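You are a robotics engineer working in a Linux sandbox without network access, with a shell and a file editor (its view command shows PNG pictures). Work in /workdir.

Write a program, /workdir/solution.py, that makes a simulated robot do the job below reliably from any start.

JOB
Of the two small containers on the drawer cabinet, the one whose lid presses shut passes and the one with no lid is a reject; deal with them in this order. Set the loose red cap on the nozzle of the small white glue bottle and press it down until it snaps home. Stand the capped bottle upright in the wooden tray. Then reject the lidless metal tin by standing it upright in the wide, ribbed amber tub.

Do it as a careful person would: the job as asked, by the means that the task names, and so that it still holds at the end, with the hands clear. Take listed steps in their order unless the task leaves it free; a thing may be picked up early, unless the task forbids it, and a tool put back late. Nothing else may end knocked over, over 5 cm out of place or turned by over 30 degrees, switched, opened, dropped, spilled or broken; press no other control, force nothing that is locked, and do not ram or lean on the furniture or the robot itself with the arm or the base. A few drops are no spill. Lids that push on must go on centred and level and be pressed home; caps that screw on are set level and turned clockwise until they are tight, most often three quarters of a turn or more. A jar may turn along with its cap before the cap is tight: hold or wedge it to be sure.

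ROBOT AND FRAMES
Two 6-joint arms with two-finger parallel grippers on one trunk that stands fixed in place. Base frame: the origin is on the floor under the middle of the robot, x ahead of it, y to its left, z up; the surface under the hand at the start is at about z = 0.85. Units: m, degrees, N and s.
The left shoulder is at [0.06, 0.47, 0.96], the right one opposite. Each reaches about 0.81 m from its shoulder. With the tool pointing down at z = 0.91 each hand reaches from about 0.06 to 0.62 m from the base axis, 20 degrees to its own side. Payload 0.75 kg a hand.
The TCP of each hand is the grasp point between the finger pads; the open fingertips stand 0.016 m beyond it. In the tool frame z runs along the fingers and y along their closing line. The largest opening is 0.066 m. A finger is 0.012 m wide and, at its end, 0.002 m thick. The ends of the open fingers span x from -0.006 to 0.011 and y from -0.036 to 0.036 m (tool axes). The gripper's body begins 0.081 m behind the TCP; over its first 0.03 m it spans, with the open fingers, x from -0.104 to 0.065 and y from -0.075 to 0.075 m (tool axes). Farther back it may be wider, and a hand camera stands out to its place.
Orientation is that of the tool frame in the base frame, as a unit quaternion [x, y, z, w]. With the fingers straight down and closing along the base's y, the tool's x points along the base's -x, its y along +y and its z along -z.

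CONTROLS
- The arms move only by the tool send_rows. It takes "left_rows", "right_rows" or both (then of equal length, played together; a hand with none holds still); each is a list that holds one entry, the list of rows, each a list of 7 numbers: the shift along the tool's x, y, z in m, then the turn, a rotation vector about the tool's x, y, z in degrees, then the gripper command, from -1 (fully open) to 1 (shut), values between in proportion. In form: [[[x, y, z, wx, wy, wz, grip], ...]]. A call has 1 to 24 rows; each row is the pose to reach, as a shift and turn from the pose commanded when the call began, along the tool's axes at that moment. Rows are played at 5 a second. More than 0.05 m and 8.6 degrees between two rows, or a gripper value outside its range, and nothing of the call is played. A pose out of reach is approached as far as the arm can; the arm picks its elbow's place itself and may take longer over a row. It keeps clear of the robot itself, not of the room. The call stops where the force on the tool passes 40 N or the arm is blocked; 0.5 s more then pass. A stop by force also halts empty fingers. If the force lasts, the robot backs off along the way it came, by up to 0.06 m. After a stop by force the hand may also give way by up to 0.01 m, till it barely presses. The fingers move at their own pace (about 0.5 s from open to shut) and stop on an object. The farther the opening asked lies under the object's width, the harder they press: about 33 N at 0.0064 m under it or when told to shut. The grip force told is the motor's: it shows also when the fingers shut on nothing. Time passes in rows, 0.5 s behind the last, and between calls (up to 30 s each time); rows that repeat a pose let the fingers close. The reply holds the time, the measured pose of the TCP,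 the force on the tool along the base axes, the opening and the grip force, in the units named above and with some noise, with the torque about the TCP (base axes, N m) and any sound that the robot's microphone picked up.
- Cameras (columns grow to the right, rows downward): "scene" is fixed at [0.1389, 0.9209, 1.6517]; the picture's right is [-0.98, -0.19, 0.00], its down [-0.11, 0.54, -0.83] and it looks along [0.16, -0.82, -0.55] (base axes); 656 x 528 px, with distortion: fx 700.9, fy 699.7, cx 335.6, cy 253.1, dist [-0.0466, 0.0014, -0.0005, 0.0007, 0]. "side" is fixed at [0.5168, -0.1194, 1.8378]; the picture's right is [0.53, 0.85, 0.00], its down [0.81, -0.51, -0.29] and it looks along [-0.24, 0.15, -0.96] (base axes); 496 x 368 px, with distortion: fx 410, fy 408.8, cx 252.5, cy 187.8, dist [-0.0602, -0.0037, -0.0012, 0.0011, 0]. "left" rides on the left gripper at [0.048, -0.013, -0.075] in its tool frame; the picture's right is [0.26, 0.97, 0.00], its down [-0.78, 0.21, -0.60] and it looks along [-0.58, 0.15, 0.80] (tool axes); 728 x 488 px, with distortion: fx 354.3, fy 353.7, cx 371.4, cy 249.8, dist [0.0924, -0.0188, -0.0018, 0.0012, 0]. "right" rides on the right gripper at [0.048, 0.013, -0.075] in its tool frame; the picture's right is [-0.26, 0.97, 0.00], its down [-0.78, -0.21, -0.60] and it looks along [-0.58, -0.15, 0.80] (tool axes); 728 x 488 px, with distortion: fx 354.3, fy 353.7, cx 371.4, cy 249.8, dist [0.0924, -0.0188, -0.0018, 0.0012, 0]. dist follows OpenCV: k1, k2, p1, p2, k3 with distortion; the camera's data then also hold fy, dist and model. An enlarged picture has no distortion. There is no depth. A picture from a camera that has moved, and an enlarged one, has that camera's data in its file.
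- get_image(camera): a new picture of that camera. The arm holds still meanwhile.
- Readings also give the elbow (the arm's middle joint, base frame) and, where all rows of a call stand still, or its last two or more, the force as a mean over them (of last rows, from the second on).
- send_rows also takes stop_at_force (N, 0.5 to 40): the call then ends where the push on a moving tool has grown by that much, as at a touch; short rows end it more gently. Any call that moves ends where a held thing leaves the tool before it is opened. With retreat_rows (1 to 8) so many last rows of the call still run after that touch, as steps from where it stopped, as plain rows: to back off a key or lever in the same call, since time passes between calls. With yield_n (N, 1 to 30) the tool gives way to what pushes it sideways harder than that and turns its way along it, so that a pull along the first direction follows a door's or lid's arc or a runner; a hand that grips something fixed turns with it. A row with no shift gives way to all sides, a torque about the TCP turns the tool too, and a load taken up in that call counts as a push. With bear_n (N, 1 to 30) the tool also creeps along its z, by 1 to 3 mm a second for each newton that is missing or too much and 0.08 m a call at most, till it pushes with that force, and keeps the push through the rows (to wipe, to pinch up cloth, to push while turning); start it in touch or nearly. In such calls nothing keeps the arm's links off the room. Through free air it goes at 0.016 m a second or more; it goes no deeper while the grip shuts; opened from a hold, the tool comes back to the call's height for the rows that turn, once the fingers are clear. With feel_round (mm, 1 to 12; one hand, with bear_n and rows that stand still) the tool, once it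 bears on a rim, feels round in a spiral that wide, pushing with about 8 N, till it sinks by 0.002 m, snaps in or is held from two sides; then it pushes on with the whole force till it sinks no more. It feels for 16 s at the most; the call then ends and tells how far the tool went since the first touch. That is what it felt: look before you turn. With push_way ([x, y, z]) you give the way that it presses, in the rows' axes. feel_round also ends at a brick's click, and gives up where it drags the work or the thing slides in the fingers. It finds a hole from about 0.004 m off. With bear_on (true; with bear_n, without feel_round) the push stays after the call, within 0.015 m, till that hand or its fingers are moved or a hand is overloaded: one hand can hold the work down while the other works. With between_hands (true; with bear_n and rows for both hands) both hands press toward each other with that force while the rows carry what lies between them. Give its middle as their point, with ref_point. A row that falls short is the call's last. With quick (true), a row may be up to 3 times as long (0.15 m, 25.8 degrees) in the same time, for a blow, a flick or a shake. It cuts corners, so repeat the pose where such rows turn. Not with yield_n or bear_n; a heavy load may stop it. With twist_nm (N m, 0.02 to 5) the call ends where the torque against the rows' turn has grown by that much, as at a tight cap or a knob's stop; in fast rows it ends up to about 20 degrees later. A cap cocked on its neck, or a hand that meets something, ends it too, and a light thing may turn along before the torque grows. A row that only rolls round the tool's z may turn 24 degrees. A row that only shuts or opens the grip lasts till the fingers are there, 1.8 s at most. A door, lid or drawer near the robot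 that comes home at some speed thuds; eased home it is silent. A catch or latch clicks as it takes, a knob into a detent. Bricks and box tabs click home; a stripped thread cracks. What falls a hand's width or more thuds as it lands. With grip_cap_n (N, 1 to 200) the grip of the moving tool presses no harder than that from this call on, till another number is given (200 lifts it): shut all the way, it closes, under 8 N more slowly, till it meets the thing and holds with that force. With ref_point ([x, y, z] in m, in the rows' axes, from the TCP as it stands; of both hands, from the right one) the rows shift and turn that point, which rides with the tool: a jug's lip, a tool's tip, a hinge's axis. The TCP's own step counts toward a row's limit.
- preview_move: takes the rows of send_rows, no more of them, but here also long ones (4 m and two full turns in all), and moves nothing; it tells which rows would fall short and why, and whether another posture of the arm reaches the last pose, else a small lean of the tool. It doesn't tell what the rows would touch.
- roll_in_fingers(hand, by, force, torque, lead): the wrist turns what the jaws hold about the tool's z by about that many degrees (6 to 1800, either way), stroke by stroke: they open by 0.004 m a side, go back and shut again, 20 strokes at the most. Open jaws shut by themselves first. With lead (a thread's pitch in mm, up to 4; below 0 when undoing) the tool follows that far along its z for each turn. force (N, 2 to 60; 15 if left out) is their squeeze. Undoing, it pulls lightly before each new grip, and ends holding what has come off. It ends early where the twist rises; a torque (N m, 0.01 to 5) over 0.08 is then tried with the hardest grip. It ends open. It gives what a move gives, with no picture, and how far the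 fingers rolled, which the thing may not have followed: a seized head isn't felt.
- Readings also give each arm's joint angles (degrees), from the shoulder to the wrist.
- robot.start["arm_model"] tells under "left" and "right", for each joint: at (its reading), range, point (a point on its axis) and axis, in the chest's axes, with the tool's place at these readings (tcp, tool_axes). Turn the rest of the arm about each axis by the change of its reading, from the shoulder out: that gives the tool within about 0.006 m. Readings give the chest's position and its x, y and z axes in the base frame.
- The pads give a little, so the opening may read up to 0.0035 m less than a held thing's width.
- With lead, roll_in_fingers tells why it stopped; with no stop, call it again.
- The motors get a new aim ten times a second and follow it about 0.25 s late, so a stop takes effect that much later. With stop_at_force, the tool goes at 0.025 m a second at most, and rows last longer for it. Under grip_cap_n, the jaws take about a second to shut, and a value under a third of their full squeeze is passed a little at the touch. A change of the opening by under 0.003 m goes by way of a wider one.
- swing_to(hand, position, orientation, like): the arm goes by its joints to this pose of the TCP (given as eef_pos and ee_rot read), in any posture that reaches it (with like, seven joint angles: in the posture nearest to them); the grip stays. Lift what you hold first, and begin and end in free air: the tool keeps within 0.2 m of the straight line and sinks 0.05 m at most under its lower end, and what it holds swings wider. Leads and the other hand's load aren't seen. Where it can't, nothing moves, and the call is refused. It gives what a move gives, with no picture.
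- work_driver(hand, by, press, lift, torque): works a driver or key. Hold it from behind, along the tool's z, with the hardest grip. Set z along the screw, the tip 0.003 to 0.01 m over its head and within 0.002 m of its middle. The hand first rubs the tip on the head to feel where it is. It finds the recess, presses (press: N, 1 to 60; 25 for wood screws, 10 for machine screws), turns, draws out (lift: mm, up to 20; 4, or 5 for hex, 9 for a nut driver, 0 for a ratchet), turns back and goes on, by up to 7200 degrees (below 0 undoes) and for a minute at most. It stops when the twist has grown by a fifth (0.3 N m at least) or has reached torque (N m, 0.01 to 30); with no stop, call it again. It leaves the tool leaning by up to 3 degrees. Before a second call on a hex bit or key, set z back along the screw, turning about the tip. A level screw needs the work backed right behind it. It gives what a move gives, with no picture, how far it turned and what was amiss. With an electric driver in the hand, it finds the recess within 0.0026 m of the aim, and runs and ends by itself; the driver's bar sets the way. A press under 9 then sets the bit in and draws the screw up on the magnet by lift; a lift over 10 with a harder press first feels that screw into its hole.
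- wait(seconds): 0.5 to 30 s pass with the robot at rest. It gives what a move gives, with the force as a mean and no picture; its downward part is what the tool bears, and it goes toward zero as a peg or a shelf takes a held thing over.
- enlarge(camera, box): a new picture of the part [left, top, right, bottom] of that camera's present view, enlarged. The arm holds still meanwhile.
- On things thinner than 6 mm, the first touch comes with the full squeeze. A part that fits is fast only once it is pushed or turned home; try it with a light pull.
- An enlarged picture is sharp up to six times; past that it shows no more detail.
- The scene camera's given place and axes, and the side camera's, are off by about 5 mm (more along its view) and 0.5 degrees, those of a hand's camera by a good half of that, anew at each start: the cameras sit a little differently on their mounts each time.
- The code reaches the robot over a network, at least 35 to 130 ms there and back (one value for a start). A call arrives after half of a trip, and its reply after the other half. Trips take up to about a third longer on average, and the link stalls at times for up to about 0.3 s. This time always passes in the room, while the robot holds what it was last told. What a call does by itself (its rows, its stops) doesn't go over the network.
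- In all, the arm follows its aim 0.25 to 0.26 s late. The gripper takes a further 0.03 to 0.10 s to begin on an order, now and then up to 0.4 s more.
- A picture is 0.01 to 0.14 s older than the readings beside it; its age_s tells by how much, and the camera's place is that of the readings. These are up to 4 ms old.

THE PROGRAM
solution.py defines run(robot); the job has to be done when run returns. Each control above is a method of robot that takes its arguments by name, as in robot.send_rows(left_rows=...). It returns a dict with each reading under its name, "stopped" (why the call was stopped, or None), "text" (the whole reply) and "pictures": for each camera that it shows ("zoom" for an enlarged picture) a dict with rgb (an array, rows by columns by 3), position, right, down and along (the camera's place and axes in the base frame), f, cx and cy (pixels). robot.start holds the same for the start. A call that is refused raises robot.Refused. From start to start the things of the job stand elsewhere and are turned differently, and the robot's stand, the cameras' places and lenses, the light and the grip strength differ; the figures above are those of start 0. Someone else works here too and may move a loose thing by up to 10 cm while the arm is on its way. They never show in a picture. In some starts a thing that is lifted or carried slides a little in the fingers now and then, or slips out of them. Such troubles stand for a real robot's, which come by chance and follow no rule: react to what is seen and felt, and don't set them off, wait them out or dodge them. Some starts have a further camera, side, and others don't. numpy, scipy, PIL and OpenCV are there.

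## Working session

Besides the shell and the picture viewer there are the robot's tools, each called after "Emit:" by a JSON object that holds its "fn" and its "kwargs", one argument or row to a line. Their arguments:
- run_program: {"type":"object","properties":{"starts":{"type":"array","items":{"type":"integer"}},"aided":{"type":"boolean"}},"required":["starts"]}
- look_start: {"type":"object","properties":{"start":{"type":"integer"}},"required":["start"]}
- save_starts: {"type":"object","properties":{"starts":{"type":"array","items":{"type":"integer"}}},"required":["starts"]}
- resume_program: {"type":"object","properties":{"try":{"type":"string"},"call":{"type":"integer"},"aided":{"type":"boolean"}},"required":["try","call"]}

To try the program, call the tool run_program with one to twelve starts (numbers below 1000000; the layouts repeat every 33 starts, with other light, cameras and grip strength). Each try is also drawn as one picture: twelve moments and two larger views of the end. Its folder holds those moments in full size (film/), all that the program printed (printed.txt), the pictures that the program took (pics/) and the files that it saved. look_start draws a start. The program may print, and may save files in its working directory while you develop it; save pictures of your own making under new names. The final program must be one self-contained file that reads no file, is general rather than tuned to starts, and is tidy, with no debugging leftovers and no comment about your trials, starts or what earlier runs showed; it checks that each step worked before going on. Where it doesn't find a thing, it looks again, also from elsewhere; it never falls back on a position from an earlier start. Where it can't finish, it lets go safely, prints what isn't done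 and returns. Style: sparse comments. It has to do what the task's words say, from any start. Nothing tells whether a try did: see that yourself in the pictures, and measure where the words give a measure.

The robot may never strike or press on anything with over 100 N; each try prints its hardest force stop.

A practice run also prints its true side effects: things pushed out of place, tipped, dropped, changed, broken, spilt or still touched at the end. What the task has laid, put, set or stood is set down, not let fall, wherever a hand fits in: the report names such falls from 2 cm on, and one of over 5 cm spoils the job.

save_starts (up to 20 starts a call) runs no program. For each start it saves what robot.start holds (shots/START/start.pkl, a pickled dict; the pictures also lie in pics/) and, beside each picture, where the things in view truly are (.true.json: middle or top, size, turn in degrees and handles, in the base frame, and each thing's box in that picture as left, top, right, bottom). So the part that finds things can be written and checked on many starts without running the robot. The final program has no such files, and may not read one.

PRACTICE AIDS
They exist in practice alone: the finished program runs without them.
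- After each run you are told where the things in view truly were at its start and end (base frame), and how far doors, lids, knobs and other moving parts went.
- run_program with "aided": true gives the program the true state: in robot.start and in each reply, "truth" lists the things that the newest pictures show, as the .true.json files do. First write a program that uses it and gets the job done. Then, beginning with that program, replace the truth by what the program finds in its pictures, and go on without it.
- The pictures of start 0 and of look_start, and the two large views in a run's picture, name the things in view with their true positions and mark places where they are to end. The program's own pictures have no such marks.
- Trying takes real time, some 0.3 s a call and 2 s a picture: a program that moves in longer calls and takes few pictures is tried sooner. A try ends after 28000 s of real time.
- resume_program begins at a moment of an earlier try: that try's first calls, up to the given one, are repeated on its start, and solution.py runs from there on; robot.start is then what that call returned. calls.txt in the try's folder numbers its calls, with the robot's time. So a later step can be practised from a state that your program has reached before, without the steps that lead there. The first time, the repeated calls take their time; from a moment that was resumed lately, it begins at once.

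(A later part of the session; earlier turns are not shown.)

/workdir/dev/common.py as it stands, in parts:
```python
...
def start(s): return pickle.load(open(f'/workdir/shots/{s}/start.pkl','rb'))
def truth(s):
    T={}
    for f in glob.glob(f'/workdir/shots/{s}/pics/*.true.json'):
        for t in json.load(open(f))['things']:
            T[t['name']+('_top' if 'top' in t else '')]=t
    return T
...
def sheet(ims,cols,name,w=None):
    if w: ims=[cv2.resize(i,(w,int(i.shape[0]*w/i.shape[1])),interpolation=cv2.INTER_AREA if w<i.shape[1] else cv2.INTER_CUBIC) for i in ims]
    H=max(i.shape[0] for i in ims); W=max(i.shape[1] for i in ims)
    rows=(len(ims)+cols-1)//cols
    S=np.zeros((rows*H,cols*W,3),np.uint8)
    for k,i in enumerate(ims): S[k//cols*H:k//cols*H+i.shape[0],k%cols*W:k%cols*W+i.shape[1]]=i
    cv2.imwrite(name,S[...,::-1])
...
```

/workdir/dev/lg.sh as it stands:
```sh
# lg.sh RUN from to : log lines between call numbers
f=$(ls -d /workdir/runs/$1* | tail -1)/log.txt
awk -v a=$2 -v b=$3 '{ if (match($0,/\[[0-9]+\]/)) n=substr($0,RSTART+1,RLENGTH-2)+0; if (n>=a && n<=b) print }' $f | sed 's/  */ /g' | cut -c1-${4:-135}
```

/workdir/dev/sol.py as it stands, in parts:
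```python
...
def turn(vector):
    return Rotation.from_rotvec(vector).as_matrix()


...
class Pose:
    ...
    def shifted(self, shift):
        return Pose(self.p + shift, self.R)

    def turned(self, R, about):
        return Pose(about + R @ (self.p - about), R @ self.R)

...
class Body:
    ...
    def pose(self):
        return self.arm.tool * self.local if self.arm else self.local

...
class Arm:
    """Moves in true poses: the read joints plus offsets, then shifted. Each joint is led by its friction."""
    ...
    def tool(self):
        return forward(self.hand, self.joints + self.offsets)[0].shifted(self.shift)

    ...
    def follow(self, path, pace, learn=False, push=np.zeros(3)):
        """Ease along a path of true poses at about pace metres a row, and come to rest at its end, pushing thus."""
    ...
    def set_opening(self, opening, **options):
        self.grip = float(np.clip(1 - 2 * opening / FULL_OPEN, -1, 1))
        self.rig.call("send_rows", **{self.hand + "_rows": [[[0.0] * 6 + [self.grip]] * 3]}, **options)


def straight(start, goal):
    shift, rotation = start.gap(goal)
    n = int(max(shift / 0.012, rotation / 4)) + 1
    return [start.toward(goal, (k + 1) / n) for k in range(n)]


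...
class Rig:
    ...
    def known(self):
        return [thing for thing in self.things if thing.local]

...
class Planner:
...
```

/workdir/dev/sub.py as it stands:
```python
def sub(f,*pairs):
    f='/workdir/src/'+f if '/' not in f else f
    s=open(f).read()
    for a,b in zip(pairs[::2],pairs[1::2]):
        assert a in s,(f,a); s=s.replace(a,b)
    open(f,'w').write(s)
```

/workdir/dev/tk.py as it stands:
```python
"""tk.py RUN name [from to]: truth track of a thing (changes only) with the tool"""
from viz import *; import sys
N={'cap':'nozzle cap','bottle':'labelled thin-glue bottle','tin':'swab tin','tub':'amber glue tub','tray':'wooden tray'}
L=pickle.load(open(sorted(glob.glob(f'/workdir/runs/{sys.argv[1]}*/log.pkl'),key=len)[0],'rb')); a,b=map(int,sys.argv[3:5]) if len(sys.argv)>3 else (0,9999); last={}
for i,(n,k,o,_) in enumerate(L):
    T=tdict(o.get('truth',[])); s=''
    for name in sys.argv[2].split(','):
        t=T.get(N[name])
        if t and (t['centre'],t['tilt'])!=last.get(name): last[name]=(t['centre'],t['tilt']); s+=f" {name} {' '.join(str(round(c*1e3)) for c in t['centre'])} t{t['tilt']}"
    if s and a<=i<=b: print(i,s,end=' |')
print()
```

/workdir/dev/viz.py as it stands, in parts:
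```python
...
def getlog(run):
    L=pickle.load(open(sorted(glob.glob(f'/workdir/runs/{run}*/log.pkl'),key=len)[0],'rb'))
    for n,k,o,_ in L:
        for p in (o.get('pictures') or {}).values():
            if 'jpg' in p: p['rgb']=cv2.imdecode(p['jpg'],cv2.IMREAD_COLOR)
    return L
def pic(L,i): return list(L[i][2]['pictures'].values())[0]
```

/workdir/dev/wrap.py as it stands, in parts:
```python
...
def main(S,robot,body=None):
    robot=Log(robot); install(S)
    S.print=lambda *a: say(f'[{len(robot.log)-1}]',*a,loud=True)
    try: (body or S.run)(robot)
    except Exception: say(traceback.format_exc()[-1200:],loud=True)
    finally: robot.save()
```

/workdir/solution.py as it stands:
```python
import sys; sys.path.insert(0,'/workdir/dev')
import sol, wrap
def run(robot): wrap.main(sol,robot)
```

Emit:
{"fn": "run_program", "kwargs": {
  "starts": [7,17,18,11,14,47],
  "aided": true
}}

```text
start 7: the program ran to its end; ended at 217 s after 101 calls; force stops 0; side effects: none; picture: runs/023_start7/film.png
truly, at the start (base frame, m): labelled thin-glue bottle middle [0.487, -0.097, 0.902], turned 87.0 degrees; wooden tray top [0.535, -0.24, 0.858], turned 88.0 degrees; swab tin middle [0.445, 0.098, 0.9], turned 129.0 degrees; wax tub top [0.673, 0.077, 0.862], turned -131.0 degrees; nozzle cap middle [0.415, 0.0, 0.862], turned 90.0 degrees; lid middle [0.48, 0.42, 1.033], turned -100.0 degrees; wood-glue bottle middle [0.48, 0.42, 0.944], turned -100.0 degrees
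truly, at the end (base frame, m): labelled thin-glue bottle middle [0.537, -0.238, 0.91], turned 78.0 degrees; wooden tray top [0.535, -0.24, 0.858], turned 88.0 degrees; swab tin middle [0.646, 0.072, 0.912], turned 169.0 degrees; wax tub top [0.673, 0.077, 0.862], turned -131.0 degrees; lid middle [0.48, 0.42, 1.033], turned -100.0 degrees; nozzle cap middle [0.537, -0.238, 0.953], turned 70.0 degrees; wood-glue bottle middle [0.48, 0.42, 0.944], turned -100.0 degrees
truly, parts that move: top abrasives cabinet drawer slides from 0 (shut) to 385 (open) mm: 0 at the start, 0 to 0 on the way, 0 at the end; second abrasives cabinet drawer slides from 0 (shut) to 385 (open) mm: 0 at the start, 0 to 0 on the way, 0 at the end
[45] SOUND snap

start 17: the program ran to its end; ended at 220 s after 102 calls; force stops 0; side effects: none; picture: runs/023_start17/film.png
truly, at the start (base frame, m): labelled thin-glue bottle middle [0.446, -0.074, 0.902], turned -108.0 degrees; wooden tray top [0.532, -0.24, 0.858], turned 88.0 degrees; swab tin middle [0.439, 0.117, 0.9], turned -141.0 degrees; wax tub top [0.644, 0.035, 0.862], turned 140.0 degrees; nozzle cap middle [0.412, 0.0, 0.862], turned 90.0 degrees; lid middle [0.48, 0.42, 1.033], turned -100.0 degrees; wooden tray middle [0.532, -0.24, 0.875], turned 90.0 degrees; wood-glue bottle middle [0.48, 0.42, 0.944], turned -100.0 degrees; amber glue tub middle [0.644, 0.035, 0.907], turned 140.0 degrees; top abrasives cabinet drawer middle [0.471, -0.08, 0.719], slid to 0.0 (shut 0.0, open 0.385)
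truly, at the end (base frame, m): labelled thin-glue bottle middle [0.535, -0.239, 0.91], turned -128.0 degrees; wooden tray top [0.532, -0.24, 0.858], turned 88.0 degrees; swab tin middle [0.618, 0.031, 0.912], turned -136.0 degrees; wax tub top [0.644, 0.035, 0.862], turned 141.0 degrees; lid middle [0.48, 0.42, 1.033], turned -100.0 degrees; nozzle cap middle [0.535, -0.239, 0.953], turned 30.0 degrees; wood-glue bottle middle [0.48, 0.42, 0.944], turned -100.0 degrees
truly, parts that move: top abrasives cabinet drawer slides from 0 (shut) to 385 (open) mm: 0 at the start, 0 to 0 on the way, 0 at the end; second abrasives cabinet drawer slides from 0 (shut) to 385 (open) mm: 0 at the start, 0 to 0 on the way, 0 at the end
[39] SOUND snap

start 18: the program ran to its end; ended at 221 s after 105 calls; force stops 0; side effects: none; picture: runs/023_start18/film.png
truly, at the start (base frame, m): labelled thin-glue bottle middle [0.432, -0.124, 0.902], turned 8.0 degrees; wooden tray top [0.56, -0.29, 0.858], turned 88.0 degrees; swab tin middle [0.407, 0.113, 0.9], turned -125.0 degrees; wax tub top [0.65, 0.069, 0.862], turned -77.0 degrees; nozzle cap middle [0.44, -0.05, 0.862], turned 90.0 degrees; lid middle [0.48, 0.37, 1.033], turned -100.0 degrees; wooden tray middle [0.56, -0.29, 0.875], turned 90.0 degrees; wood-glue bottle middle [0.48, 0.37, 0.944], turned -100.0 degrees; top abrasives cabinet drawer middle [0.471, -0.13, 0.719], slid to 0.0 (shut 0.0, open 0.385); amber glue tub middle [0.65, 0.069, 0.907], turned -77.0 degrees
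truly, at the end (base frame, m): labelled thin-glue bottle middle [0.563, -0.289, 0.91], turned -13.0 degrees; wooden tray top [0.56, -0.29, 0.858], turned 88.0 degrees; swab tin middle [0.657, 0.088, 0.912], turned -145.0 degrees; wax tub top [0.651, 0.069, 0.862], turned -77.0 degrees; lid middle [0.48, 0.37, 1.033], turned -100.0 degrees; wood-glue bottle middle [0.48, 0.37, 0.944], turned -100.0 degrees; nozzle cap middle [0.563, -0.289, 0.953], turned 49.0 degrees
truly, parts that move: top abrasives cabinet drawer slides from 0 (shut) to 385 (open) mm: 0 at the start, 0 to 0 on the way, 0 at the end; second abrasives cabinet drawer slides from 0 (shut) to 385 (open) mm: 0 at the start, 0 to 0 on the way, 0 at the end
[47] SOUND snap

start 11: the program ran to its end; ended at 203 s after 92 calls; force stops 0; side effects: none; picture: runs/023_start11/film.png
truly, at the start (base frame, m): labelled thin-glue bottle middle [0.438, 0.088, 0.902], turned 109.0 degrees; wooden tray top [0.48, -0.218, 0.858], turned 88.0 degrees; swab tin middle [0.357, 0.118, 0.9], turned 142.0 degrees; wax tub top [0.603, 0.011, 0.862], turned 98.0 degrees; nozzle cap middle [0.36, 0.022, 0.862], turned 90.0 degrees; wooden tray middle [0.48, -0.218, 0.875], turned 90.0 degrees; lid middle [0.48, 0.37, 1.033], turned -100.0 degrees; wood-glue bottle middle [0.48, 0.37, 0.944], turned -100.0 degrees; amber glue tub middle [0.603, 0.011, 0.907], turned 98.0 degrees; top abrasives cabinet drawer middle [0.471, -0.13, 0.719], slid to 0.0 (shut 0.0, open 0.385)
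truly, at the end (base frame, m): labelled thin-glue bottle middle [0.483, -0.214, 0.91], turned 79.0 degrees; wooden tray top [0.48, -0.218, 0.858], turned 88.0 degrees; swab tin middle [0.589, 0.007, 0.912], turned 145.0 degrees; wax tub top [0.603, 0.011, 0.862], turned 98.0 degrees; lid middle [0.48, 0.37, 1.033], turned -100.0 degrees; nozzle cap middle [0.483, -0.214, 0.953], turned 60.0 degrees; wood-glue bottle middle [0.48, 0.37, 0.944], turned -100.0 degrees; wooden tray middle [0.48, -0.218, 0.875], turned 90.0 degrees
truly, parts that move: top abrasives cabinet drawer slides from 0 (shut) to 385 (open) mm: 0 at the start, 0 to 0 on the way, 0 at the end; second abrasives cabinet drawer slides from 0 (shut) to 385 (open) mm: 0 at the start, 0 to 0 on the way, 0 at the end
[35] SOUND snap

start 14: the program ran to its end; ended at 200 s after 91 calls; force stops 0; side effects: none; picture: runs/023_start14/film.png
truly, at the start (base frame, m): labelled thin-glue bottle middle [0.577, 0.04, 0.902], turned -136.0 degrees; wooden tray top [0.53, -0.137, 0.858], turned 88.0 degrees; swab tin middle [0.377, 0.207, 0.9], turned -50.0 degrees; wax tub top [0.56, 0.191, 0.862], turned -92.0 degrees; nozzle cap middle [0.41, 0.103, 0.862], turned 90.0 degrees; amber glue tub middle [0.56, 0.191, 0.907], turned -92.0 degrees; wooden tray middle [0.53, -0.137, 0.875], turned 90.0 degrees; lid middle [0.53, 0.47, 1.033], turned -100.0 degrees; wood-glue bottle middle [0.53, 0.47, 0.944], turned -100.0 degrees
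truly, at the end (base frame, m): labelled thin-glue bottle middle [0.507, -0.119, 0.91], turned -167.0 degrees; wooden tray top [0.53, -0.137, 0.858], turned 88.0 degrees; swab tin middle [0.563, 0.179, 0.912], turned -31.0 degrees; wax tub top [0.56, 0.191, 0.862], turned -92.0 degrees; nozzle cap middle [0.507, -0.119, 0.953], turned 6.0 degrees; lid middle [0.53, 0.47, 1.033], turned -100.0 degrees
truly, parts that move: top abrasives cabinet drawer slides from 0 (shut) to 385 (open) mm: 0 at the start, 0 to 0 on the way, 0 at the end; second abrasives cabinet drawer slides from 0 (shut) to 385 (open) mm: 0 at the start, 0 to 0 on the way, 0 at the end
[36] SOUND snap

start 47: the program ran to its end; ended at 277 s after 115 calls; force stops 0; side effects: none; picture: runs/023_start47/film.png
truly, at the start (base frame, m): labelled thin-glue bottle middle [0.577, 0.04, 0.902], turned -136.0 degrees; wooden tray top [0.53, -0.137, 0.858], turned 88.0 degrees; swab tin middle [0.377, 0.207, 0.9], turned -50.0 degrees; wax tub top [0.56, 0.191, 0.862], turned -92.0 degrees; nozzle cap middle [0.41, 0.103, 0.862], turned 90.0 degrees; amber glue tub middle [0.56, 0.191, 0.907], turned -92.0 degrees; wooden tray middle [0.53, -0.137, 0.875], turned 90.0 degrees; lid middle [0.53, 0.47, 1.033], turned -100.0 degrees; wood-glue bottle middle [0.53, 0.47, 0.944], turned -100.0 degrees
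truly, at the end (base frame, m): labelled thin-glue bottle middle [0.514, -0.12, 0.91], turned -147.0 degrees; wooden tray top [0.53, -0.137, 0.858], turned 88.0 degrees; swab tin middle [0.553, 0.177, 0.912], turned -19.0 degrees; wax tub top [0.56, 0.191, 0.862], turned -92.0 degrees; nozzle cap middle [0.514, -0.12, 0.953], turned 7.0 degrees; lid middle [0.53, 0.47, 1.033], turned -100.0 degrees
truly, parts that move: top abrasives cabinet drawer slides from 0 (shut) to 385 (open) mm: 0 at the start, 0 to 0 on the way, 0 at the end; second abrasives cabinet drawer slides from 0 (shut) to 385 (open) mm: 0 at the start, 0 to 0 on the way, 0 at the end
[42] SOUND snap
[72] Trouble: the tin is not where it was
```

```bash
cd /workdir && cat dev/viz.py dev/common.py | head -70; cat > dev/exp6.py <<'E'
"""fault injection; PLAN maps layout -> fault"""
import sol, wrap, numpy as np, json
from common import truth
def layout(robot):
    T={t['name']:t for t in robot.start['truth'] if 'centre' in t}
    d=lambda s: sum(np.linalg.norm(np.array(T[n]['centre'])-truth(s)[n]['centre']) for n in ('swab tin','labelled thin-glue bottle') if n in T and n in truth(s))
    return min(range(23),key=d)
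def inject(robot):
    fault=json.load(open('/workdir/dev/plan.json')).get(str(layout(robot))); state={'n':0}
    if not fault: return
    send=sol.Arm.send; travel=sol.Planner.travel
    if fault[0]=='drop':
        _,kind,k,frac=fault[:4]; tilt=fault[4] if len(fault)>4 else None
        def faulty(arm,commands,**o):
            load=[t for t in arm.rig.known() if t.arm is arm]
            if load and load[0].shape.name==kind and state['n']<k:
                state['n']+=1
                if state['n']==k:
                    send(arm,commands[:int(frac*len(commands))+1])
                    if tilt:
                        t=arm.tool.turned(sol.turn(np.radians(tilt)),arm.tool.p); arm.follow(sol.straight(arm.tool,t),.02)
                    wrap.say('DROP from',load[0].pose.p*1e3,loud=True)
                    arm.set_opening(arm.opening+.016); arm.set_opening(0)
                    return 'the held thing left the tool'
            return send(arm,commands,**o)
        sol.Arm.send=faulty
    if fault[0]=='move':
        _,kind,when,d=fault
        def before(cls,name,test):
            fn=getattr(cls,name)
            def g(s,*a,**k):
                if not state['n'] and test(s,*a):
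                    state['n']=1; t=getattr(s.rig,kind); t.local=t.local.shifted(np.r_[d,0]); wrap.say('MOVED',kind,loud=True)
                return fn(s,*a,**k)
            setattr(cls,name,g)
        if when=='pick': before(sol.Hands,'pick',lambda s,t,*a:t.shape.name==kind)
        if when=='cap': before(sol.Job,'cap_bottle',lambda s:s.rig.cap.arm)
        if when=='down': before(sol.Hands,'set_down',lambda s,t,aims,box=None:box and box.shape.name==kind)
def run(robot):
    inject(robot); wrap.main(sol,robot)
E
printf "import sys; sys.path.insert(0,'/workdir/dev')\nfrom exp6 import run\n" > solution.py
sh dev/lg.sh 023_start11 0 200 110 | grep -v '^ \[' | head -50; sed -n 1,200p runs/023_start11/calls.txt | cut -c1-60 | awk 'NR%1==0' | sed -n '18,24p;60,92p'
```

```text
from common import *
import sol
from sol import *
np.set_printoptions(precision=2,suppress=True,linewidth=200)
NAMES={'cap':('nozzle cap',.012),'bottle':('labelled thin-glue bottle',.052),'tin':('swab tin',.05),'tub':('wax tub_top',.012),'tray':('wooden tray_top',.008)}
SH={s.name:s for s in (CAP,BOTTLE,TIN,TUB,TRAY)}
def tpose(T,n):
    t=T[NAMES[n][0]]; return Pose([*t.get('centre',t.get('top'))[:2],.85])
def tdict(lst): return {t['name']+('_top' if 'top' in t else ''):t for t in lst}
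def draw(view,items,k=1,crop=None,size=500,mask=True):
    im=view.rgb.copy(); o=np.zeros(2)
    if mask: im[view.open<1]=im[view.open<1]//2+np.array([0,0,70],np.uint8)
    if crop is not None:
        px=view.project(crop[1](crop[0].hull())); c=(px.min(0)+px.max(0))/2; h=np.ptp(px,axis=0).max()*.62+3; k=size/2/h; o=c-h
        im=cv2.warpAffine(im,np.array([[k,0,-k*o[0]],[0,k,-k*o[1]]]),(size,size),flags=cv2.INTER_CUBIC)
    elif k!=1: im=cv2.warpAffine(im,np.array([[k,0,0],[0,k,0]],float),tuple((view.size*k).astype(int)),flags=cv2.INTER_CUBIC)
    for sh,pose,*col in items:
        for u,v in (outline(view,sh,pose,[])[1]-o)*k: cv2.circle(im,(int(u*16),int(v*16)),18,col[0] if col else (0,255,0),-1,cv2.LINE_AA,4)
    return im
def loadlog(run): return pickle.load(open(sorted(glob.glob(f'/workdir/runs/{run}*/log.pkl'))[0],'rb'))
def rpose(r,h): return Pose(r[h+'_eef_pos'],Rotation.from_quat(r[h+'_ee_rot']).as_matrix())
def mkview(r,cam,pic=None,wood=None):
    v=View(pic or r['pictures'][cam],wood)
    for h in SIDE:
        tool=rpose(r,h); own=h==cam
        for k,part in enumerate(hand_parts(h,r[h+'_gripper_width'])):
            if not own or k<2: v.hide(tool(part),0.002 if own else 0.004)
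        if not own:
            for c,rad in zip(*arm_balls(h,np.array(r[h+'_joint angles'])[[0,1,3,4,5,6]])):
                v.hide(c+block(*[(-.55*rad,.55*rad)]*3),0)
    return v
class Group:
    name='group'
    def __init__(s,items): s.items=items; s.height=0; s.radius=1
    def edges(s,eye):
        P,N=[],[]
        for sh,pose in s.items:
            p,n=sh.edges(pose.inv()(eye)); p=pose(p); k=~hidden(p,eye,s.items)
            if sh is CAP: k&=np.arange(len(k))%3==0
            P.append(p[k]); N.append(n[k]@pose.R.T)
        return np.vstack(P),np.vstack(N)
    def distance(s,p): return np.ones(p.shape[:-1])
def camfit(v,items,tool,inits):
    """returns E with true tool = E * read tool"""
    G=Group(items); best=None
    for E in inits:
        f=Fit(E.inv())
        dist=.2
        piv=v.pose([0,0,dist])
        for slack in (.012,):
            f=refine(v,G,f.pose,.015,4,slack,pivot=piv)
        if best is None or f.support>best.support: best=f
    best=refine(v,G,best.pose,.03,6,.003,pivot=piv)
    return best.pose.inv(),best.support
def getlog(run):
    L=pickle.load(open(sorted(glob.glob(f'/workdir/runs/{run}*/log.pkl'),key=len)[0],'rb'))
    for n,k,o,_ in L:
        for p in (o.get('pictures') or {}).values():
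            if 'jpg' in p: p['rgb']=cv2.imdecode(p['jpg'],cv2.IMREAD_COLOR)
    return L
def pic(L,i): return list(L[i][2]['pictures'].values())[0]
import json, pickle, glob, os, numpy as np, cv2
def start(s): return pickle.load(open(f'/workdir/shots/{s}/start.pkl','rb'))
def truth(s):
    T={}
    for f in glob.glob(f'/workdir/shots/{s}/pics/*.true.json'):
        for t in json.load(open(f))['things']:
            T[t['name']+('_top' if 'top' in t else '')]=t
    return T
def starts(): return sorted(int(os.path.basename(p)) for p in glob.glob('/workdir/shots/*'))
[0] >> survey t=1
[2] << survey None tub[ 1.3 -2.7 0.5] tray[ 3.2 -1.6 -0. ] tin[ 1.2 -4.3 -0. ] bottle[ 0.7 -3. 0. ] cap[ 1.1 -
[2] >> cap_bottle t=13
[2] choose cap 0.0175 right 40.0 [57.8 28. 96.3 5.2 15.7 -6.7]
[2] >> pick cap t=13
[16] grip 0.0104 0.012 31.2
[18] << pick cap None tub[ 2.7 -0.9 0.5] tray[ 3.7 0.4 -0. ] tin[ 1.8 -2. 0. ] bottle[ 2.3 -1.3 0.1] cap[ 3.3 
[18] << cap_bottle None tub[ 2.7 -0.9 0.5] tray[ 3.7 0.4 -0. ] tin[ 1.8 -2. 0. ] bottle[ 2.3 -1.3 0.1] cap[ 3.
[18] >> cap_bottle t=16
[18] way_to 0.0216
[26] seat [ -1. 0.6 138.3] 0.6178
[31] seat [ 0.3 0.5 109.9] 0.086
[32] thread [-0.6 0.5 92.9] 1.4036
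[33] press 0.089 [ 0.3 0.9 88.1] [10.4 13.7 2.4] 
[34] press 0.081 [ 0.3 1.1 84.5] [5.1 7.7 2.3] 
[35] SOUND snap
[35] press 3 [-0. -0.1 83.1] [-5.5 -6.3 2. ] snap
[35] >> pull t=24
[37] << pull None tub[ 2.1 -3.2 0.6] tray[ 3.9 -1.2 -0. ] tin[ 2. -3.3 0. ] bottle[ 2.5 -3.2 1.6]
[37] << cap_bottle None tub[ 2.1 -3.2 0.6] tray[ 3.9 -1.2 -0. ] tin[ 2. -3.3 0. ] bottle[ 2.5 -3.2 1.6]
[37] way_to 0.022
[37] >> set_down bottle t=25
[38] way_to 0.022
[44] way_to 0.022
[49] down 0.002 [ 0.8 0.7 -0.1] [7.9 3.2 3.7]
[50] down 0.005 [ 1.8 0.8 -0.4] [0.8 1. 0.7]
[50] >> release bottle t=32
[52] << release bottle None tub[ 2. -3.1 0.6] tray[ 3.6 -1.4 -0. ] tin[ 1.9 -3.2 0. ] bottle[ 3.2 -4.2 1.6]
[52] << set_down bottle None tub[ 2. -3.1 0.6] tray[ 3.6 -1.4 -0. ] tin[ 1.9 -3.2 0. ] bottle[ 3.2 -4.2 1.6]
[53] choose tin -0.0086 left 50.0 [ 54.1 2.1 123.4 -69.6 19.3 84.4]
[53] >> pick tin t=47
[69] grip 0.0041 0.0055 30.7
[71] << pick tin None tub[ 2. -3.8 0.6] tray[ 2.5 -2.2 -0. ] tin[-3.4 0.9 -0.7] bottle[ 1.3 -3.3 1.6]
[71] >> set_down tin t=57
[71] way_to 0.0017
[77] way_to 0.0012
[82] down 0.002 [ 1. -0.5 0.5] [ 1.4 -1.6 -0.4]
[83] down 0.005 [ 1.8 -0.3 0.2] [ 15.1 -11.9 5.1]
[83] >> release tin t=64
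[85] << release tin None tub[ 2.3 -3.4 0.6] tray[ 2.6 -2. -0. ] tin[-1.5 -0.3 0. ] bottle[ 1.4 -3.3 1.6]
[85] << set_down tin None tub[ 2.3 -3.4 0.6] tray[ 2.6 -2. -0. ] tin[-1.5 -0.3 0. ] bottle[ 1.4 -3.3 1.6]
18 40.4 s enlarge
19 43.5 s send_rows
20 46.9 s send_rows
21 47.0 s get_image
22 53.0 s send_rows
23 53.1 s get_image
24 54.5 s enlarge
60 140.0 s enlarge
61 141.8 s send_rows
62 144.8 s send_rows
63 145.0 s enlarge
64 148.0 s send_rows
65 149.8 s send_rows
66 149.9 s enlarge
67 152.1 s send_rows
68 152.2 s enlarge
69 153.9 s send_rows
70 156.4 s send_rows
71 156.5 s enlarge
72 162.5 s send_rows
73 167.7 s send_rows
74 169.6 s send_rows
75 169.7 s enlarge
76 171.2 s get_image
77 171.7 s enlarge
78 176.5 s send_rows
79 176.6 s enlarge
80 181.3 s send_rows
81 181.5 s enlarge
82 183.8 s send_rows
83 185.8 s send_rows
84 188.1 s send_rows
85 191.1 s send_rows
86 191.3 s enlarge
87 197.3 s send_rows
88 199.1 s send_rows
89 199.3 s enlarge
90 202.1 s enlarge
91 202.5 s enlarge
92 203.0 s enlarge
```

```bash
cd /workdir && python - <<'E'
import sys; sys.path.insert(0,'dev')
from sub import sub
sub('dev/exp6.py',"before(sol.Hands,'pick',lambda s,t,*a:t.shape.name==kind)","before(sol.Job,'fetch_cap',lambda s:True)")
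from common import truth
for s in range(23):
    T=truth(s); print(s,*[f"{n[:6]} {T[n].get('centre',T[n].get('top'))[:2]}" for n in ('nozzle cap','labelled thin-glue bottle','swab tin','wax tub_top','wooden tray_top')])
E
echo '{"0":["drop","tin",3,0.3],"1":["drop","tin",2,1.0,[25,0,0]],"2":["drop","cap",2,0.8],"3":["drop","bottle",2,0.4]}' > dev/plan.json
```

```text
0 nozzle [0.315, 0.05] labell [0.306, 0.008] swab t [0.33, 0.156] wax tu [0.562, 0.107] wooden [0.435, -0.19]
1 nozzle [0.414, 0.05] labell [0.346, 0.005] swab t [0.413, 0.187] wax tu [0.652, 0.137] wooden [0.534, -0.19]
2 nozzle [0.294, 0.0] labell [0.463, -0.1] swab t [0.346, 0.097] wax tu [0.506, 0.078] wooden [0.414, -0.24]
3 nozzle [0.307, 0.05] labell [0.465, -0.032] swab t [0.312, 0.154] wax tu [0.538, 0.137] wooden [0.427, -0.19]
4 nozzle [0.424, -0.05] labell [0.362, -0.048] swab t [0.316, 0.073] wax tu [0.55, 0.05] wooden [0.544, -0.29]
5 nozzle [0.319, 0.0] labell [0.495, -0.096] swab t [0.311, 0.109] wax tu [0.513, 0.044] wooden [0.439, -0.24]
6 nozzle [0.41, 0.121] labell [0.46, 0.107] swab t [0.408, 0.227] wax tu [0.623, 0.109] wooden [0.53, -0.119]
7 nozzle [0.415, 0.0] labell [0.487, -0.097] swab t [0.445, 0.098] wax tu [0.673, 0.077] wooden [0.535, -0.24]
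8 nozzle [0.326, 0.0] labell [0.306, -0.184] swab t [0.313, 0.083] wax tu [0.508, 0.064] wooden [0.446, -0.24]
9 nozzle [0.36, 0.039] labell [0.392, 0.11] swab t [0.314, 0.151] wax tu [0.538, 0.13] wooden [0.48, -0.201]
10 nozzle [0.41, -0.011] labell [0.367, -0.056] swab t [0.403, 0.12] wax tu [0.583, 0.066] wooden [0.53, -0.251]
11 nozzle [0.36, 0.022] labell [0.438, 0.088] swab t [0.357, 0.118] wax tu [0.603, 0.011] wooden [0.48, -0.218]
12 nozzle [0.404, 0.0] labell [0.324, -0.072] swab t [0.303, 0.131] wax tu [0.545, 0.007] wooden [0.524, -0.24]
13 nozzle [0.36, 0.039] labell [0.31, 0.054] swab t [0.317, 0.141] wax tu [0.517, 0.088] wooden [0.48, -0.201]
14 nozzle [0.41, 0.103] labell [0.577, 0.04] swab t [0.377, 0.207] wax tu [0.56, 0.191] wooden [0.53, -0.137]
15 nozzle [0.297, 0.0] labell [0.37, -0.089] swab t [0.305, 0.155] wax tu [0.547, 0.061] wooden [0.417, -0.24]
16 nozzle [0.472, 0.05] labell [0.422, -0.07] swab t [0.4, 0.172] wax tu [0.668, 0.154] wooden [0.592, -0.19]
17 nozzle [0.412, 0.0] labell [0.446, -0.074] swab t [0.439, 0.117] wax tu [0.644, 0.035] wooden [0.532, -0.24]
18 nozzle [0.44, -0.05] labell [0.432, -0.124] swab t [0.407, 0.113] wax tu [0.65, 0.069] wooden [0.56, -0.29]
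19 nozzle [0.426, 0.05] labell [0.365, -0.028] swab t [0.373, 0.195] wax tu [0.64, 0.16] wooden [0.546, -0.19]
20 nozzle [0.311, 0.0] labell [0.495, -0.078] swab t [0.369, 0.162] wax tu [0.563, 0.095] wooden [0.431, -0.24]
21 nozzle [0.297, -0.05] labell [0.446, -0.116] swab t [0.302, 0.091] wax tu [0.478, 0.065] wooden [0.417, -0.29]
22 nozzle [0.404, -0.1] labell [0.365, -0.181] swab t [0.348, 0.081] wax tu [0.565, -0.022] wooden [0.524, -0.34]
```

Emit:
{"fn": "run_program", "kwargs": {
  "starts": [0,1,2,3],
  "aided": true
}}

```text
start 0: the program ran to its end; ended at 278 s after 121 calls; force stops 0; side effects: swab tin tipped; swab tin was dropped, not set down; picture: runs/024_start0/film.png
truly, at the start (base frame, m): labelled thin-glue bottle middle [0.306, 0.008, 0.902], turned -41.0 degrees; wooden tray top [0.435, -0.19, 0.858], turned 88.0 degrees; swab tin middle [0.33, 0.156, 0.9], turned 150.0 degrees; wax tub top [0.562, 0.107, 0.862], turned 56.0 degrees; nozzle cap middle [0.315, 0.05, 0.862], turned 90.0 degrees; wooden tray middle [0.435, -0.19, 0.875], turned 90.0 degrees; amber glue tub middle [0.562, 0.107, 0.907], turned 56.0 degrees; lid middle [0.48, 0.47, 1.033], turned -100.0 degrees; top abrasives cabinet drawer middle [0.471, -0.03, 0.719], slid to 0.0 (shut 0.0, open 0.385)
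truly, at the end (base frame, m): labelled thin-glue bottle middle [0.436, -0.188, 0.91], turned -62.0 degrees; wooden tray top [0.435, -0.19, 0.858], turned 88.0 degrees; swab tin middle [0.396, 0.28, 0.881], turned -61.0 degrees; wax tub top [0.563, 0.107, 0.862], turned 56.0 degrees; nozzle cap middle [0.436, -0.188, 0.953], turned 79.0 degrees; wooden tray middle [0.435, -0.19, 0.875], turned 90.0 degrees; lid middle [0.48, 0.47, 1.033], turned -100.0 degrees; wood-glue bottle middle [0.48, 0.47, 0.944], turned -100.0 degrees
truly, parts that move: top abrasives cabinet drawer slides from 0 (shut) to 385 (open) mm: 0 at the start, 0 to 0 on the way, 0 at the end; second abrasives cabinet drawer slides from 0 (shut) to 385 (open) mm: 0 at the start, 0 to 0 on the way, 0 at the end
[50] SOUND snap
DROP from [380.  148.3 999.5]
[115] SOUND thud
[117] Trouble: the held thing left the tool
[120] Trouble: there is no way to bring the tin to the tub
[120] Trouble: there is no way to bring the tin to the tub
[120] Trouble: there is no way to bring the tin to the tub
[120] Trouble: there is no way to bring the tin to the tub
[120] Trouble: there is no way to bring the tin to the tub
[121] Not done: the tin is not in the tub

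start 1: the program ran to its end; ended at 790 s after 373 calls; force stops 1, the hardest at 40 N; side effects: swab tin tipped; swab tin was dropped, not set down; picture: runs/024_start1/film.png
truly, at the start (base frame, m): labelled thin-glue bottle middle [0.346, 0.005, 0.902], turned 37.0 degrees; wooden tray top [0.534, -0.19, 0.858], turned 88.0 degrees; swab tin middle [0.413, 0.187, 0.9], turned -149.0 degrees; wax tub top [0.652, 0.137, 0.862], turned -167.0 degrees; nozzle cap middle [0.414, 0.05, 0.862], turned 90.0 degrees; wooden tray middle [0.534, -0.19, 0.875], turned 90.0 degrees; lid middle [0.48, 0.47, 1.033], turned -100.0 degrees; amber glue tub middle [0.652, 0.137, 0.907], turned -167.0 degrees; top abrasives cabinet drawer middle [0.471, -0.03, 0.719], slid to 0.0 (shut 0.0, open 0.385); wood-glue bottle middle [0.48, 0.47, 0.944], turned -100.0 degrees
truly, at the end (base frame, m): labelled thin-glue bottle middle [0.536, -0.188, 0.91], turned 6.0 degrees; wooden tray top [0.534, -0.19, 0.858], turned 88.0 degrees; swab tin middle [0.464, 0.307, 0.885], turned -147.0 degrees; wax tub top [0.652, 0.137, 0.862], turned -167.0 degrees; nozzle cap middle [0.536, -0.188, 0.953], turned 84.0 degrees; lid middle [0.48, 0.47, 1.033], turned -100.0 degrees; wooden tray middle [0.534, -0.19, 0.875], turned 90.0 degrees
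truly, parts that move: top abrasives cabinet drawer slides from 0 (shut) to 385 (open) mm: 0 at the start, 0 to 0 on the way, 0 at the end; second abrasives cabinet drawer slides from 0 (shut) to 385 (open) mm: 0 at the start, 0 to 0 on the way, 0 at the end
[49] SOUND snap
DROP from [ 421.9  226.4 1014.6]
[120] SOUND thud
[122] Trouble: the held thing left the tool
[153] Trouble: the grip on the tin has failed
[188] STOPPED stopped in row 7 (left hand): the force on the tool passed its limit at 40 N (the readings are from after the stop); the commanded pose is now the measured one
[189] Trouble: stopped in row 7 (left hand): the force on the tool passed its limit at 40 N (the readings are from after the stop); the commanded pose is now the measured one
[240] Trouble: the tin is not where it was
[296] Trouble: the grip on the tin has failed
[321] Trouble: the grip on the tin has failed
[345] Trouble: the grip on the tin has failed
[369] Trouble: the grip on the tin has failed
[373] Not done: the tin is not in the tub

start 2: the program ran to its end; ended at 698 s after 376 calls; force stops 0; side effects: spare thin glue/cap is still touched; picture: runs/024_start2/film.png
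truly, at the start (base frame, m): labelled thin-glue bottle middle [0.463, -0.1, 0.902], turned 21.0 degrees; wooden tray top [0.414, -0.24, 0.858], turned 88.0 degrees; swab tin middle [0.346, 0.097, 0.9], turned 68.0 degrees; wax tub top [0.506, 0.078, 0.862], turned 88.0 degrees; nozzle cap middle [0.294, 0.0, 0.862], turned 90.0 degrees; wooden tray middle [0.414, -0.24, 0.875], turned 90.0 degrees; amber glue tub middle [0.506, 0.078, 0.907], turned 88.0 degrees; lid middle [0.48, 0.42, 1.033], turned -100.0 degrees; teaspoon middle [0.614, -0.33, 0.857], turned 90.0 degrees; wood-glue bottle middle [0.48, 0.42, 0.944], turned -100.0 degrees; top abrasives cabinet drawer middle [0.471, -0.08, 0.719], slid to 0.0 (shut 0.0, open 0.385)
truly, at the end (base frame, m): labelled thin-glue bottle middle [0.469, -0.107, 0.902], turned 22.0 degrees; wooden tray top [0.414, -0.24, 0.858], turned 88.0 degrees; swab tin middle [0.346, 0.097, 0.9], turned 68.0 degrees; wax tub top [0.506, 0.078, 0.862], turned 88.0 degrees; nozzle cap middle [0.47, -0.106, 1.016], turned 134.0 degrees; wooden tray middle [0.414, -0.24, 0.875], turned 90.0 degrees; amber glue tub middle [0.506, 0.078, 0.907], turned 88.0 degrees; top abrasives cabinet drawer middle [0.471, -0.08, 0.719], slid to 0.0 (shut 0.0, open 0.385); teaspoon middle [0.614, -0.33, 0.857], turned 90.0 degrees; lid middle [0.48, 0.42, 1.033], turned -100.0 degrees; wood-glue bottle middle [0.48, 0.42, 0.944], turned -100.0 degrees; second abrasives cabinet drawer middle [0.471, -0.08, 0.573], slid to 0.0 (shut 0.0, open 0.385)
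truly, parts that move: top abrasives cabinet drawer slides from 0 (shut) to 385 (open) mm: 0 at the start, 0 to 0 on the way, 0 at the end; second abrasives cabinet drawer slides from 0 (shut) to 385 (open) mm: 0 at the start, 0 to 0 on the way, 0 at the end; third abrasives cabinet drawer slides from 0 (shut) to 385 (open) mm: 0 at the start, 0 to 0 on the way, 0 at the end
DROP from [459.7 -99.8 988.7]
[22] SOUND thud
[24] Trouble: the held thing left the tool
[42] Trouble: the grip on the cap has failed
[82] Trouble: the cap is not where it was
[119] Trouble: the cap has not snapped home
[201] Trouble: the cap does not go over the nozzle
[240] Trouble: the cap does not go over the nozzle
[281] Trouble: the cap does not go over the nozzle
[325] Trouble: the cap does not go over the nozzle
[367] Trouble: the cap does not go over the nozzle
[370] Trouble: there is no way to set the cap down
[372] Trouble: there is no way to set the cap down
[374] Trouble: there is no way to set the cap down
[376] Trouble: there is no way to set the cap down
[376] Not done: the cap is not on the bottle
[376] Not done: the bottle is not in the tray
[376] Not done: the tin is not in the tub

start 3: the program ran to its end; ended at 225 s after 55 calls; force stops 0; side effects: spare thin glue tipped; spare thin glue was dropped, not set down; picture: runs/024_start3/film.png
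truly, at the start (base frame, m): labelled thin-glue bottle middle [0.465, -0.032, 0.902], turned 42.0 degrees; wooden tray top [0.427, -0.19, 0.858], turned 88.0 degrees; swab tin middle [0.312, 0.154, 0.9], turned 20.0 degrees; wax tub top [0.538, 0.137, 0.862], turned 155.0 degrees; nozzle cap middle [0.307, 0.05, 0.862], turned 90.0 degrees; wooden tray middle [0.427, -0.19, 0.875], turned 90.0 degrees; amber glue tub middle [0.538, 0.137, 0.907], turned 155.0 degrees; lid middle [0.48, 0.47, 1.033], turned -100.0 degrees; wood-glue bottle middle [0.48, 0.47, 0.944], turned -100.0 degrees; top abrasives cabinet drawer middle [0.471, -0.03, 0.719], slid to 0.0 (shut 0.0, open 0.385)
truly, at the end (base frame, m): labelled thin-glue bottle middle [0.484, -0.039, 0.866], turned 56.0 degrees; wooden tray top [0.427, -0.19, 0.858], turned 88.0 degrees; swab tin middle [0.312, 0.154, 0.9], turned 20.0 degrees; wax tub top [0.538, 0.137, 0.862], turned 155.0 degrees; wooden tray middle [0.427, -0.19, 0.875], turned 90.0 degrees; wood-glue bottle middle [0.48, 0.47, 0.944], turned -100.0 degrees
truly, parts that move: top abrasives cabinet drawer slides from 0 (shut) to 385 (open) mm: 0 at the start, 0 to 0 on the way, 0 at the end; second abrasives cabinet drawer slides from 0 (shut) to 385 (open) mm: 0 at the start, 0 to 0 on the way, 0 at the end
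[37] SOUND snap
DROP from [458.2 -35.  920.7]
[44] Trouble: the held thing left the tool
[53] Trouble: there is no way to bring the bottle to the tray
[54] Trouble: there is no way to bring the bottle to the tray
[54] Trouble: there is no way to bring the bottle to the tray
[54] Trouble: there is no way to bring the bottle to the tray
[54] Trouble: there is no way to bring the bottle to the tray
[55] Not done: the bottle is not in the tray
[55] Not done: the tin is not in the tub
```

```bash
cd /workdir && export OMP_NUM_THREADS=1; sh dev/lg.sh 024_start0 115 120 120 | head -14; echo; sh dev/lg.sh 024_start1 120 153 120 | grep -v '^ \[' ; echo; sh dev/lg.sh 024_start2 22 119 120 | grep -v '^ \[' | head -50; echo;  sh dev/lg.sh 024_start3 44 53 120 | head -30; cd dev; python tk.py 024_start0 tin 112 121; python tk.py 024_start1 tin 118 160; python tk.py 024_start2 cap 22 120 | cut -c1-500;  python tk.py 024_start3 bottle 40 60
```

```text
[115] SOUND thud
[117] Trouble: the held thing left the tool
[117] >> recover t=65
[118] << recover None tub[ 0.2 -1.3 0.6] tray[-0.2 0. -0. ] bottle[-0.1 -0. 1.6]
[118] >> locate tin t=65
 [119] scene f701 tin s0.27 c0.22 v1.00 at [257.1 247.3 899.2] [0. 0. 1.]
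 [119] scene f701 tin s0.86 c0.46 v1.00 at [397.8 278.5 881.5] [0.9 0.5 0. ]
 [120] scene f3903 tin s0.87 c0.36 v1.00 miss [-1.6 1.7 1.5] [10.3 6.5 -0.3] z1.1
[120] << locate tin True tub[ 0.4 -1.4 0.6] tray[-0.1 0. -0. ] tin[ 1. -1.2 0.8] bottle[0. 0.1 1.6]
[120] choose tin -inf
[120] choose tin -inf
[120] choose tin -inf
[120] >> shift tin t=70
[120] choose tin -inf

[120] SOUND thud
[122] Trouble: the held thing left the tool
[122] >> recover t=69
[123] << recover None tub[-3.6 1.2 0.6] tray[-3.4 1.4 -0. ] bottle[-6. 3.3 1.6]
[123] >> locate tin t=69
[126] << locate tin True tub[-3.6 1.3 0.6] tray[-3.4 1.4 -0. ] tin[-215.3 -120.4 -3.2] bottle[-6. 3.3 1.6]
[126] choose tin 0.0021 left 45.0 [ 27.8 -7.9 152.5 96.4 31.1 23.1]
[126] >> pick tin t=88
[153] grip 0.0001 0.0055 26.2
[153] Trouble: the grip on the tin has failed
[153] >> recover t=97

[22] SOUND thud
[24] Trouble: the held thing left the tool
[24] >> recover t=29
[25] << recover None tub[ 0. -0.7 0.6] tray[ 0.2 1. -0. ] tin[-0.7 0.1 0.1] bottle[-0.3 -0.8 0. ]
[25] >> locate cap t=29
[27] << locate cap True tub[-0. -0.8 0.6] tray[ 0.1 0.9 -0. ] tin[-0.8 -0. 0.1] bottle[-0.4 -0.9 0. ] cap[-0.2 3. 6.1]
[27] >> cap_bottle t=31
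[27] choose cap 0.0216 right 15.0 [ 56.8 39.1 67.6 3.9 58.6 -14.4]
[27] >> pick cap t=31
[42] grip 0.0 0.012 22.6
[42] Trouble: the grip on the cap has failed
[42] >> recover t=43
[44] << recover None tub[-0.2 -0.5 0.6] tray[-0. 0.7 -0. ] tin[-0.9 0.1 0.1] bottle[-0.6 -1.1 0. ] cap[0.2 1.1 6. ]
[44] >> cap_bottle t=43
[44] choose cap 0.0216 right 15.0 [ 56.9 38.9 68.1 3.9 58.4 -14.4]
[44] >> pick cap t=43
[79] grip 0.0102 0.012 29.0
[82] Trouble: the cap is not where it was
[82] >> recover t=62
[84] << recover None tub[ 0.4 -0. 0.7] tray[ 0.3 0.7 -0. ] tin[-0.5 0.1 0.1] bottle[-0.2 -1. 0. ] cap[ 5.8 8.5 -2.8]
[84] >> cap_bottle t=63
[84] way_to 0.0219
[92] seat [-12.3 1.2 118.6] 2.5733
[101] seat [ -2.3 2. 109.1] 0.3833
[106] seat [ -0.2 2.1 112.7] 0.7136
[107] nudge [ -0. -0.1 100.5] 1.4257
[108] nudge [ -0.9 -0.6 106.9] 1.0122
[109] nudge [ -0.3 1. 108.4] 0.6785
[110] nudge [ -0.3 -0.1 106.4] 0.8419
[111] thread [-1. -0.3 87.4] 2.5979
[112] press 0.089 [ 0.3 -0.7 87.4] [-10. -9.5 -4.8] 
[113] press 0.081 [-0.4 1.3 84.3] [-9. -7.3 -1.1] 
[114] press 3 [ 0.1 -0.8 78.3] [0.4 0.8 4.5] 
[115] press 6 [-0.7 -0.5 78.8] [ 8.5 6. 14.5] 
[116] press 10 [ 0.7 -0.3 77.1] [ 5.7 5.2 19.2] 
[117] press 15 [-2.6 -2.3 76.5] [ 3.7 3.2 25.6] 
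[117] >> pull t=83
[119] Trouble: the cap has not snapped home
[119] >> recover t=83

[44] Trouble: the held thing left the tool
[44] >> recover t=35
[45] << recover None tub[-0.6 -0.9 0.6] tray[-2.7 0.3 0. ] tin[-1.3 0. 0.1]
[45] >> locate bottle t=35
 [46] scene f616 bottle s0.28 c0.63 v1.00 at [472. -9. 903.] [-0. -0. 1.]
 [46] scene f616 bottle s0.85 c0.98 v1.00 at [484. -45.5 859.9] [ 0.8 -0.6 -0. ]
 [47] scene f4013 bottle s0.21 c0.92 v1.00 miss [-14.9 18.8 5.1] [-0.1 0. -0.3] z2.0
 [47] scene f616 bottle s0.22 c0.76 v1.00 at [452.7 7.8 903.3] [0. 0. 1.]
 [47] scene f616 bottle s0.85 c0.98 v1.00 at [484. -45.5 859.8] [ 0.8 -0.6 -0. ]
 [48] scene f4013 bottle s0.20 c0.82 v1.00 miss [-20.7 19.1 -1.7] [ 0.2 -0.7 165.2] z16.6
 [49] side f426 bottle s0.49 c0.13 v0.54 at [ 388.1 -106.2 903.7] [-0. 0. 1.]
 [49] side f426 bottle s0.37 c0.31 v0.52 at [ 395.2 -100.1 867.1] [-0.7 -0.7 0. ]
 [49] side f426 bottle s0.57 c0.53 v0.50 at [318.7 136.6 904.1] [0. 0. 1.]
 [50] side f2813 bottle s0.29 c0.82 v0.11 miss [-7.4 12.6 3. ] [-0.7 1.7 0. ] z1.1
 [50] side f426 bottle s0.45 c0.69 v0.53 at [317.9 154.9 867.1] [1. 0.1 0. ]
 [51] side f2813 bottle s0.31 c0.77 v0.53 miss [ 1.1 4.4 -5.7] [-0.5 -1.3 -3.8] z0.5
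 [52] left f354 bottle s0.28 c0.99 v1.00 at [413.2 8.6 901.9] [0. 0.1 1. ]
 [52] left f354 bottle s0.81 c0.96 v1.00 at [502.5 -52.9 855.3] [ 0.8 -0.5 0.1]
 [53] left f1759 bottle s0.77 c1.00 v1.00 miss [-14. 11.3 -2.3] [ 1. -0.4 -0.9] z1.2
[53] << locate bottle True tub[-0.6 -1. 0.6] tray[-2.6 0.3 0. ] tin[-1.3 0. 0.1] bottle[ 5.4 -3.4 0.7]
[53] choose bottle -inf
[53] choose bottle -inf
[53] choose bottle -inf
[53] >> shift bottle t=104
[53] choose bottle -inf
[53] choose bottle -inf
[53] choose bottle -inf
[53] choose bottle -inf
[53] choose bottle -inf
[53] choose bottle -inf
113  tin 330 154 1049 t1 |114  tin 383 147 1050 t1 |115  tin 448 195 892 t77 |116  tin 399 277 882 t92 |117  tin 396 280 881 t91 |
118  tin 423 182 1043 t7 |119  tin 423 201 1055 t27 |120  tin 464 307 885 t59 |
22  cap 368 10 856 t90 |23  cap 364 13 856 t90 |42  cap 363 14 856 t90 |79  cap 367 12 864 t85 |80  cap 358 12 875 t83 |84  cap 349 15 907 t82 |85  cap 446 -102 995 t83 |87  cap 445 -102 995 t83 |89  cap 445 -101 994 t83 |93  cap 448 -99 979 t84 |94  cap 451 -101 981 t84 |95  cap 454 -101 983 t85 |96  cap 455 -102 982 t85 |97  cap 455 -102 986 t85 |98  cap 455 -102 985 t85 |100  cap 455 -102 984 t85 |102  cap 456 -103 988 t85 |104  cap 456 -102 988 t85 |107  cap 457 -103 976 t83 |108  cap 456 -1
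40  bottle 463 -31 931 t0 |41  bottle 459 -35 972 t0 |42  bottle 481 -50 885 t65 |43  bottle 484 -39 866 t90 |
```

```bash
cd /workdir && export OMP_NUM_THREADS=1; python - <<'E'
import sys; sys.path.insert(0,'dev')
from viz import *
ims=[]
for run,ids in (('024_start0',[119,120]),('024_start1',[124]),('024_start2',[27,31]),('024_start3',[53])):
    L=getlog(run)
    for i in ids:
        while not L[i][2].get('pictures'): i+=1
        im=pic(L,i)['rgb'].copy(); cv2.putText(im,f'{run[4:]} {i}',(5,22),0,.8,(0,255,255),2); ims.append(im)
sheet(ims,3,'v/a.png',600)
E
```

```text
(no output)
```

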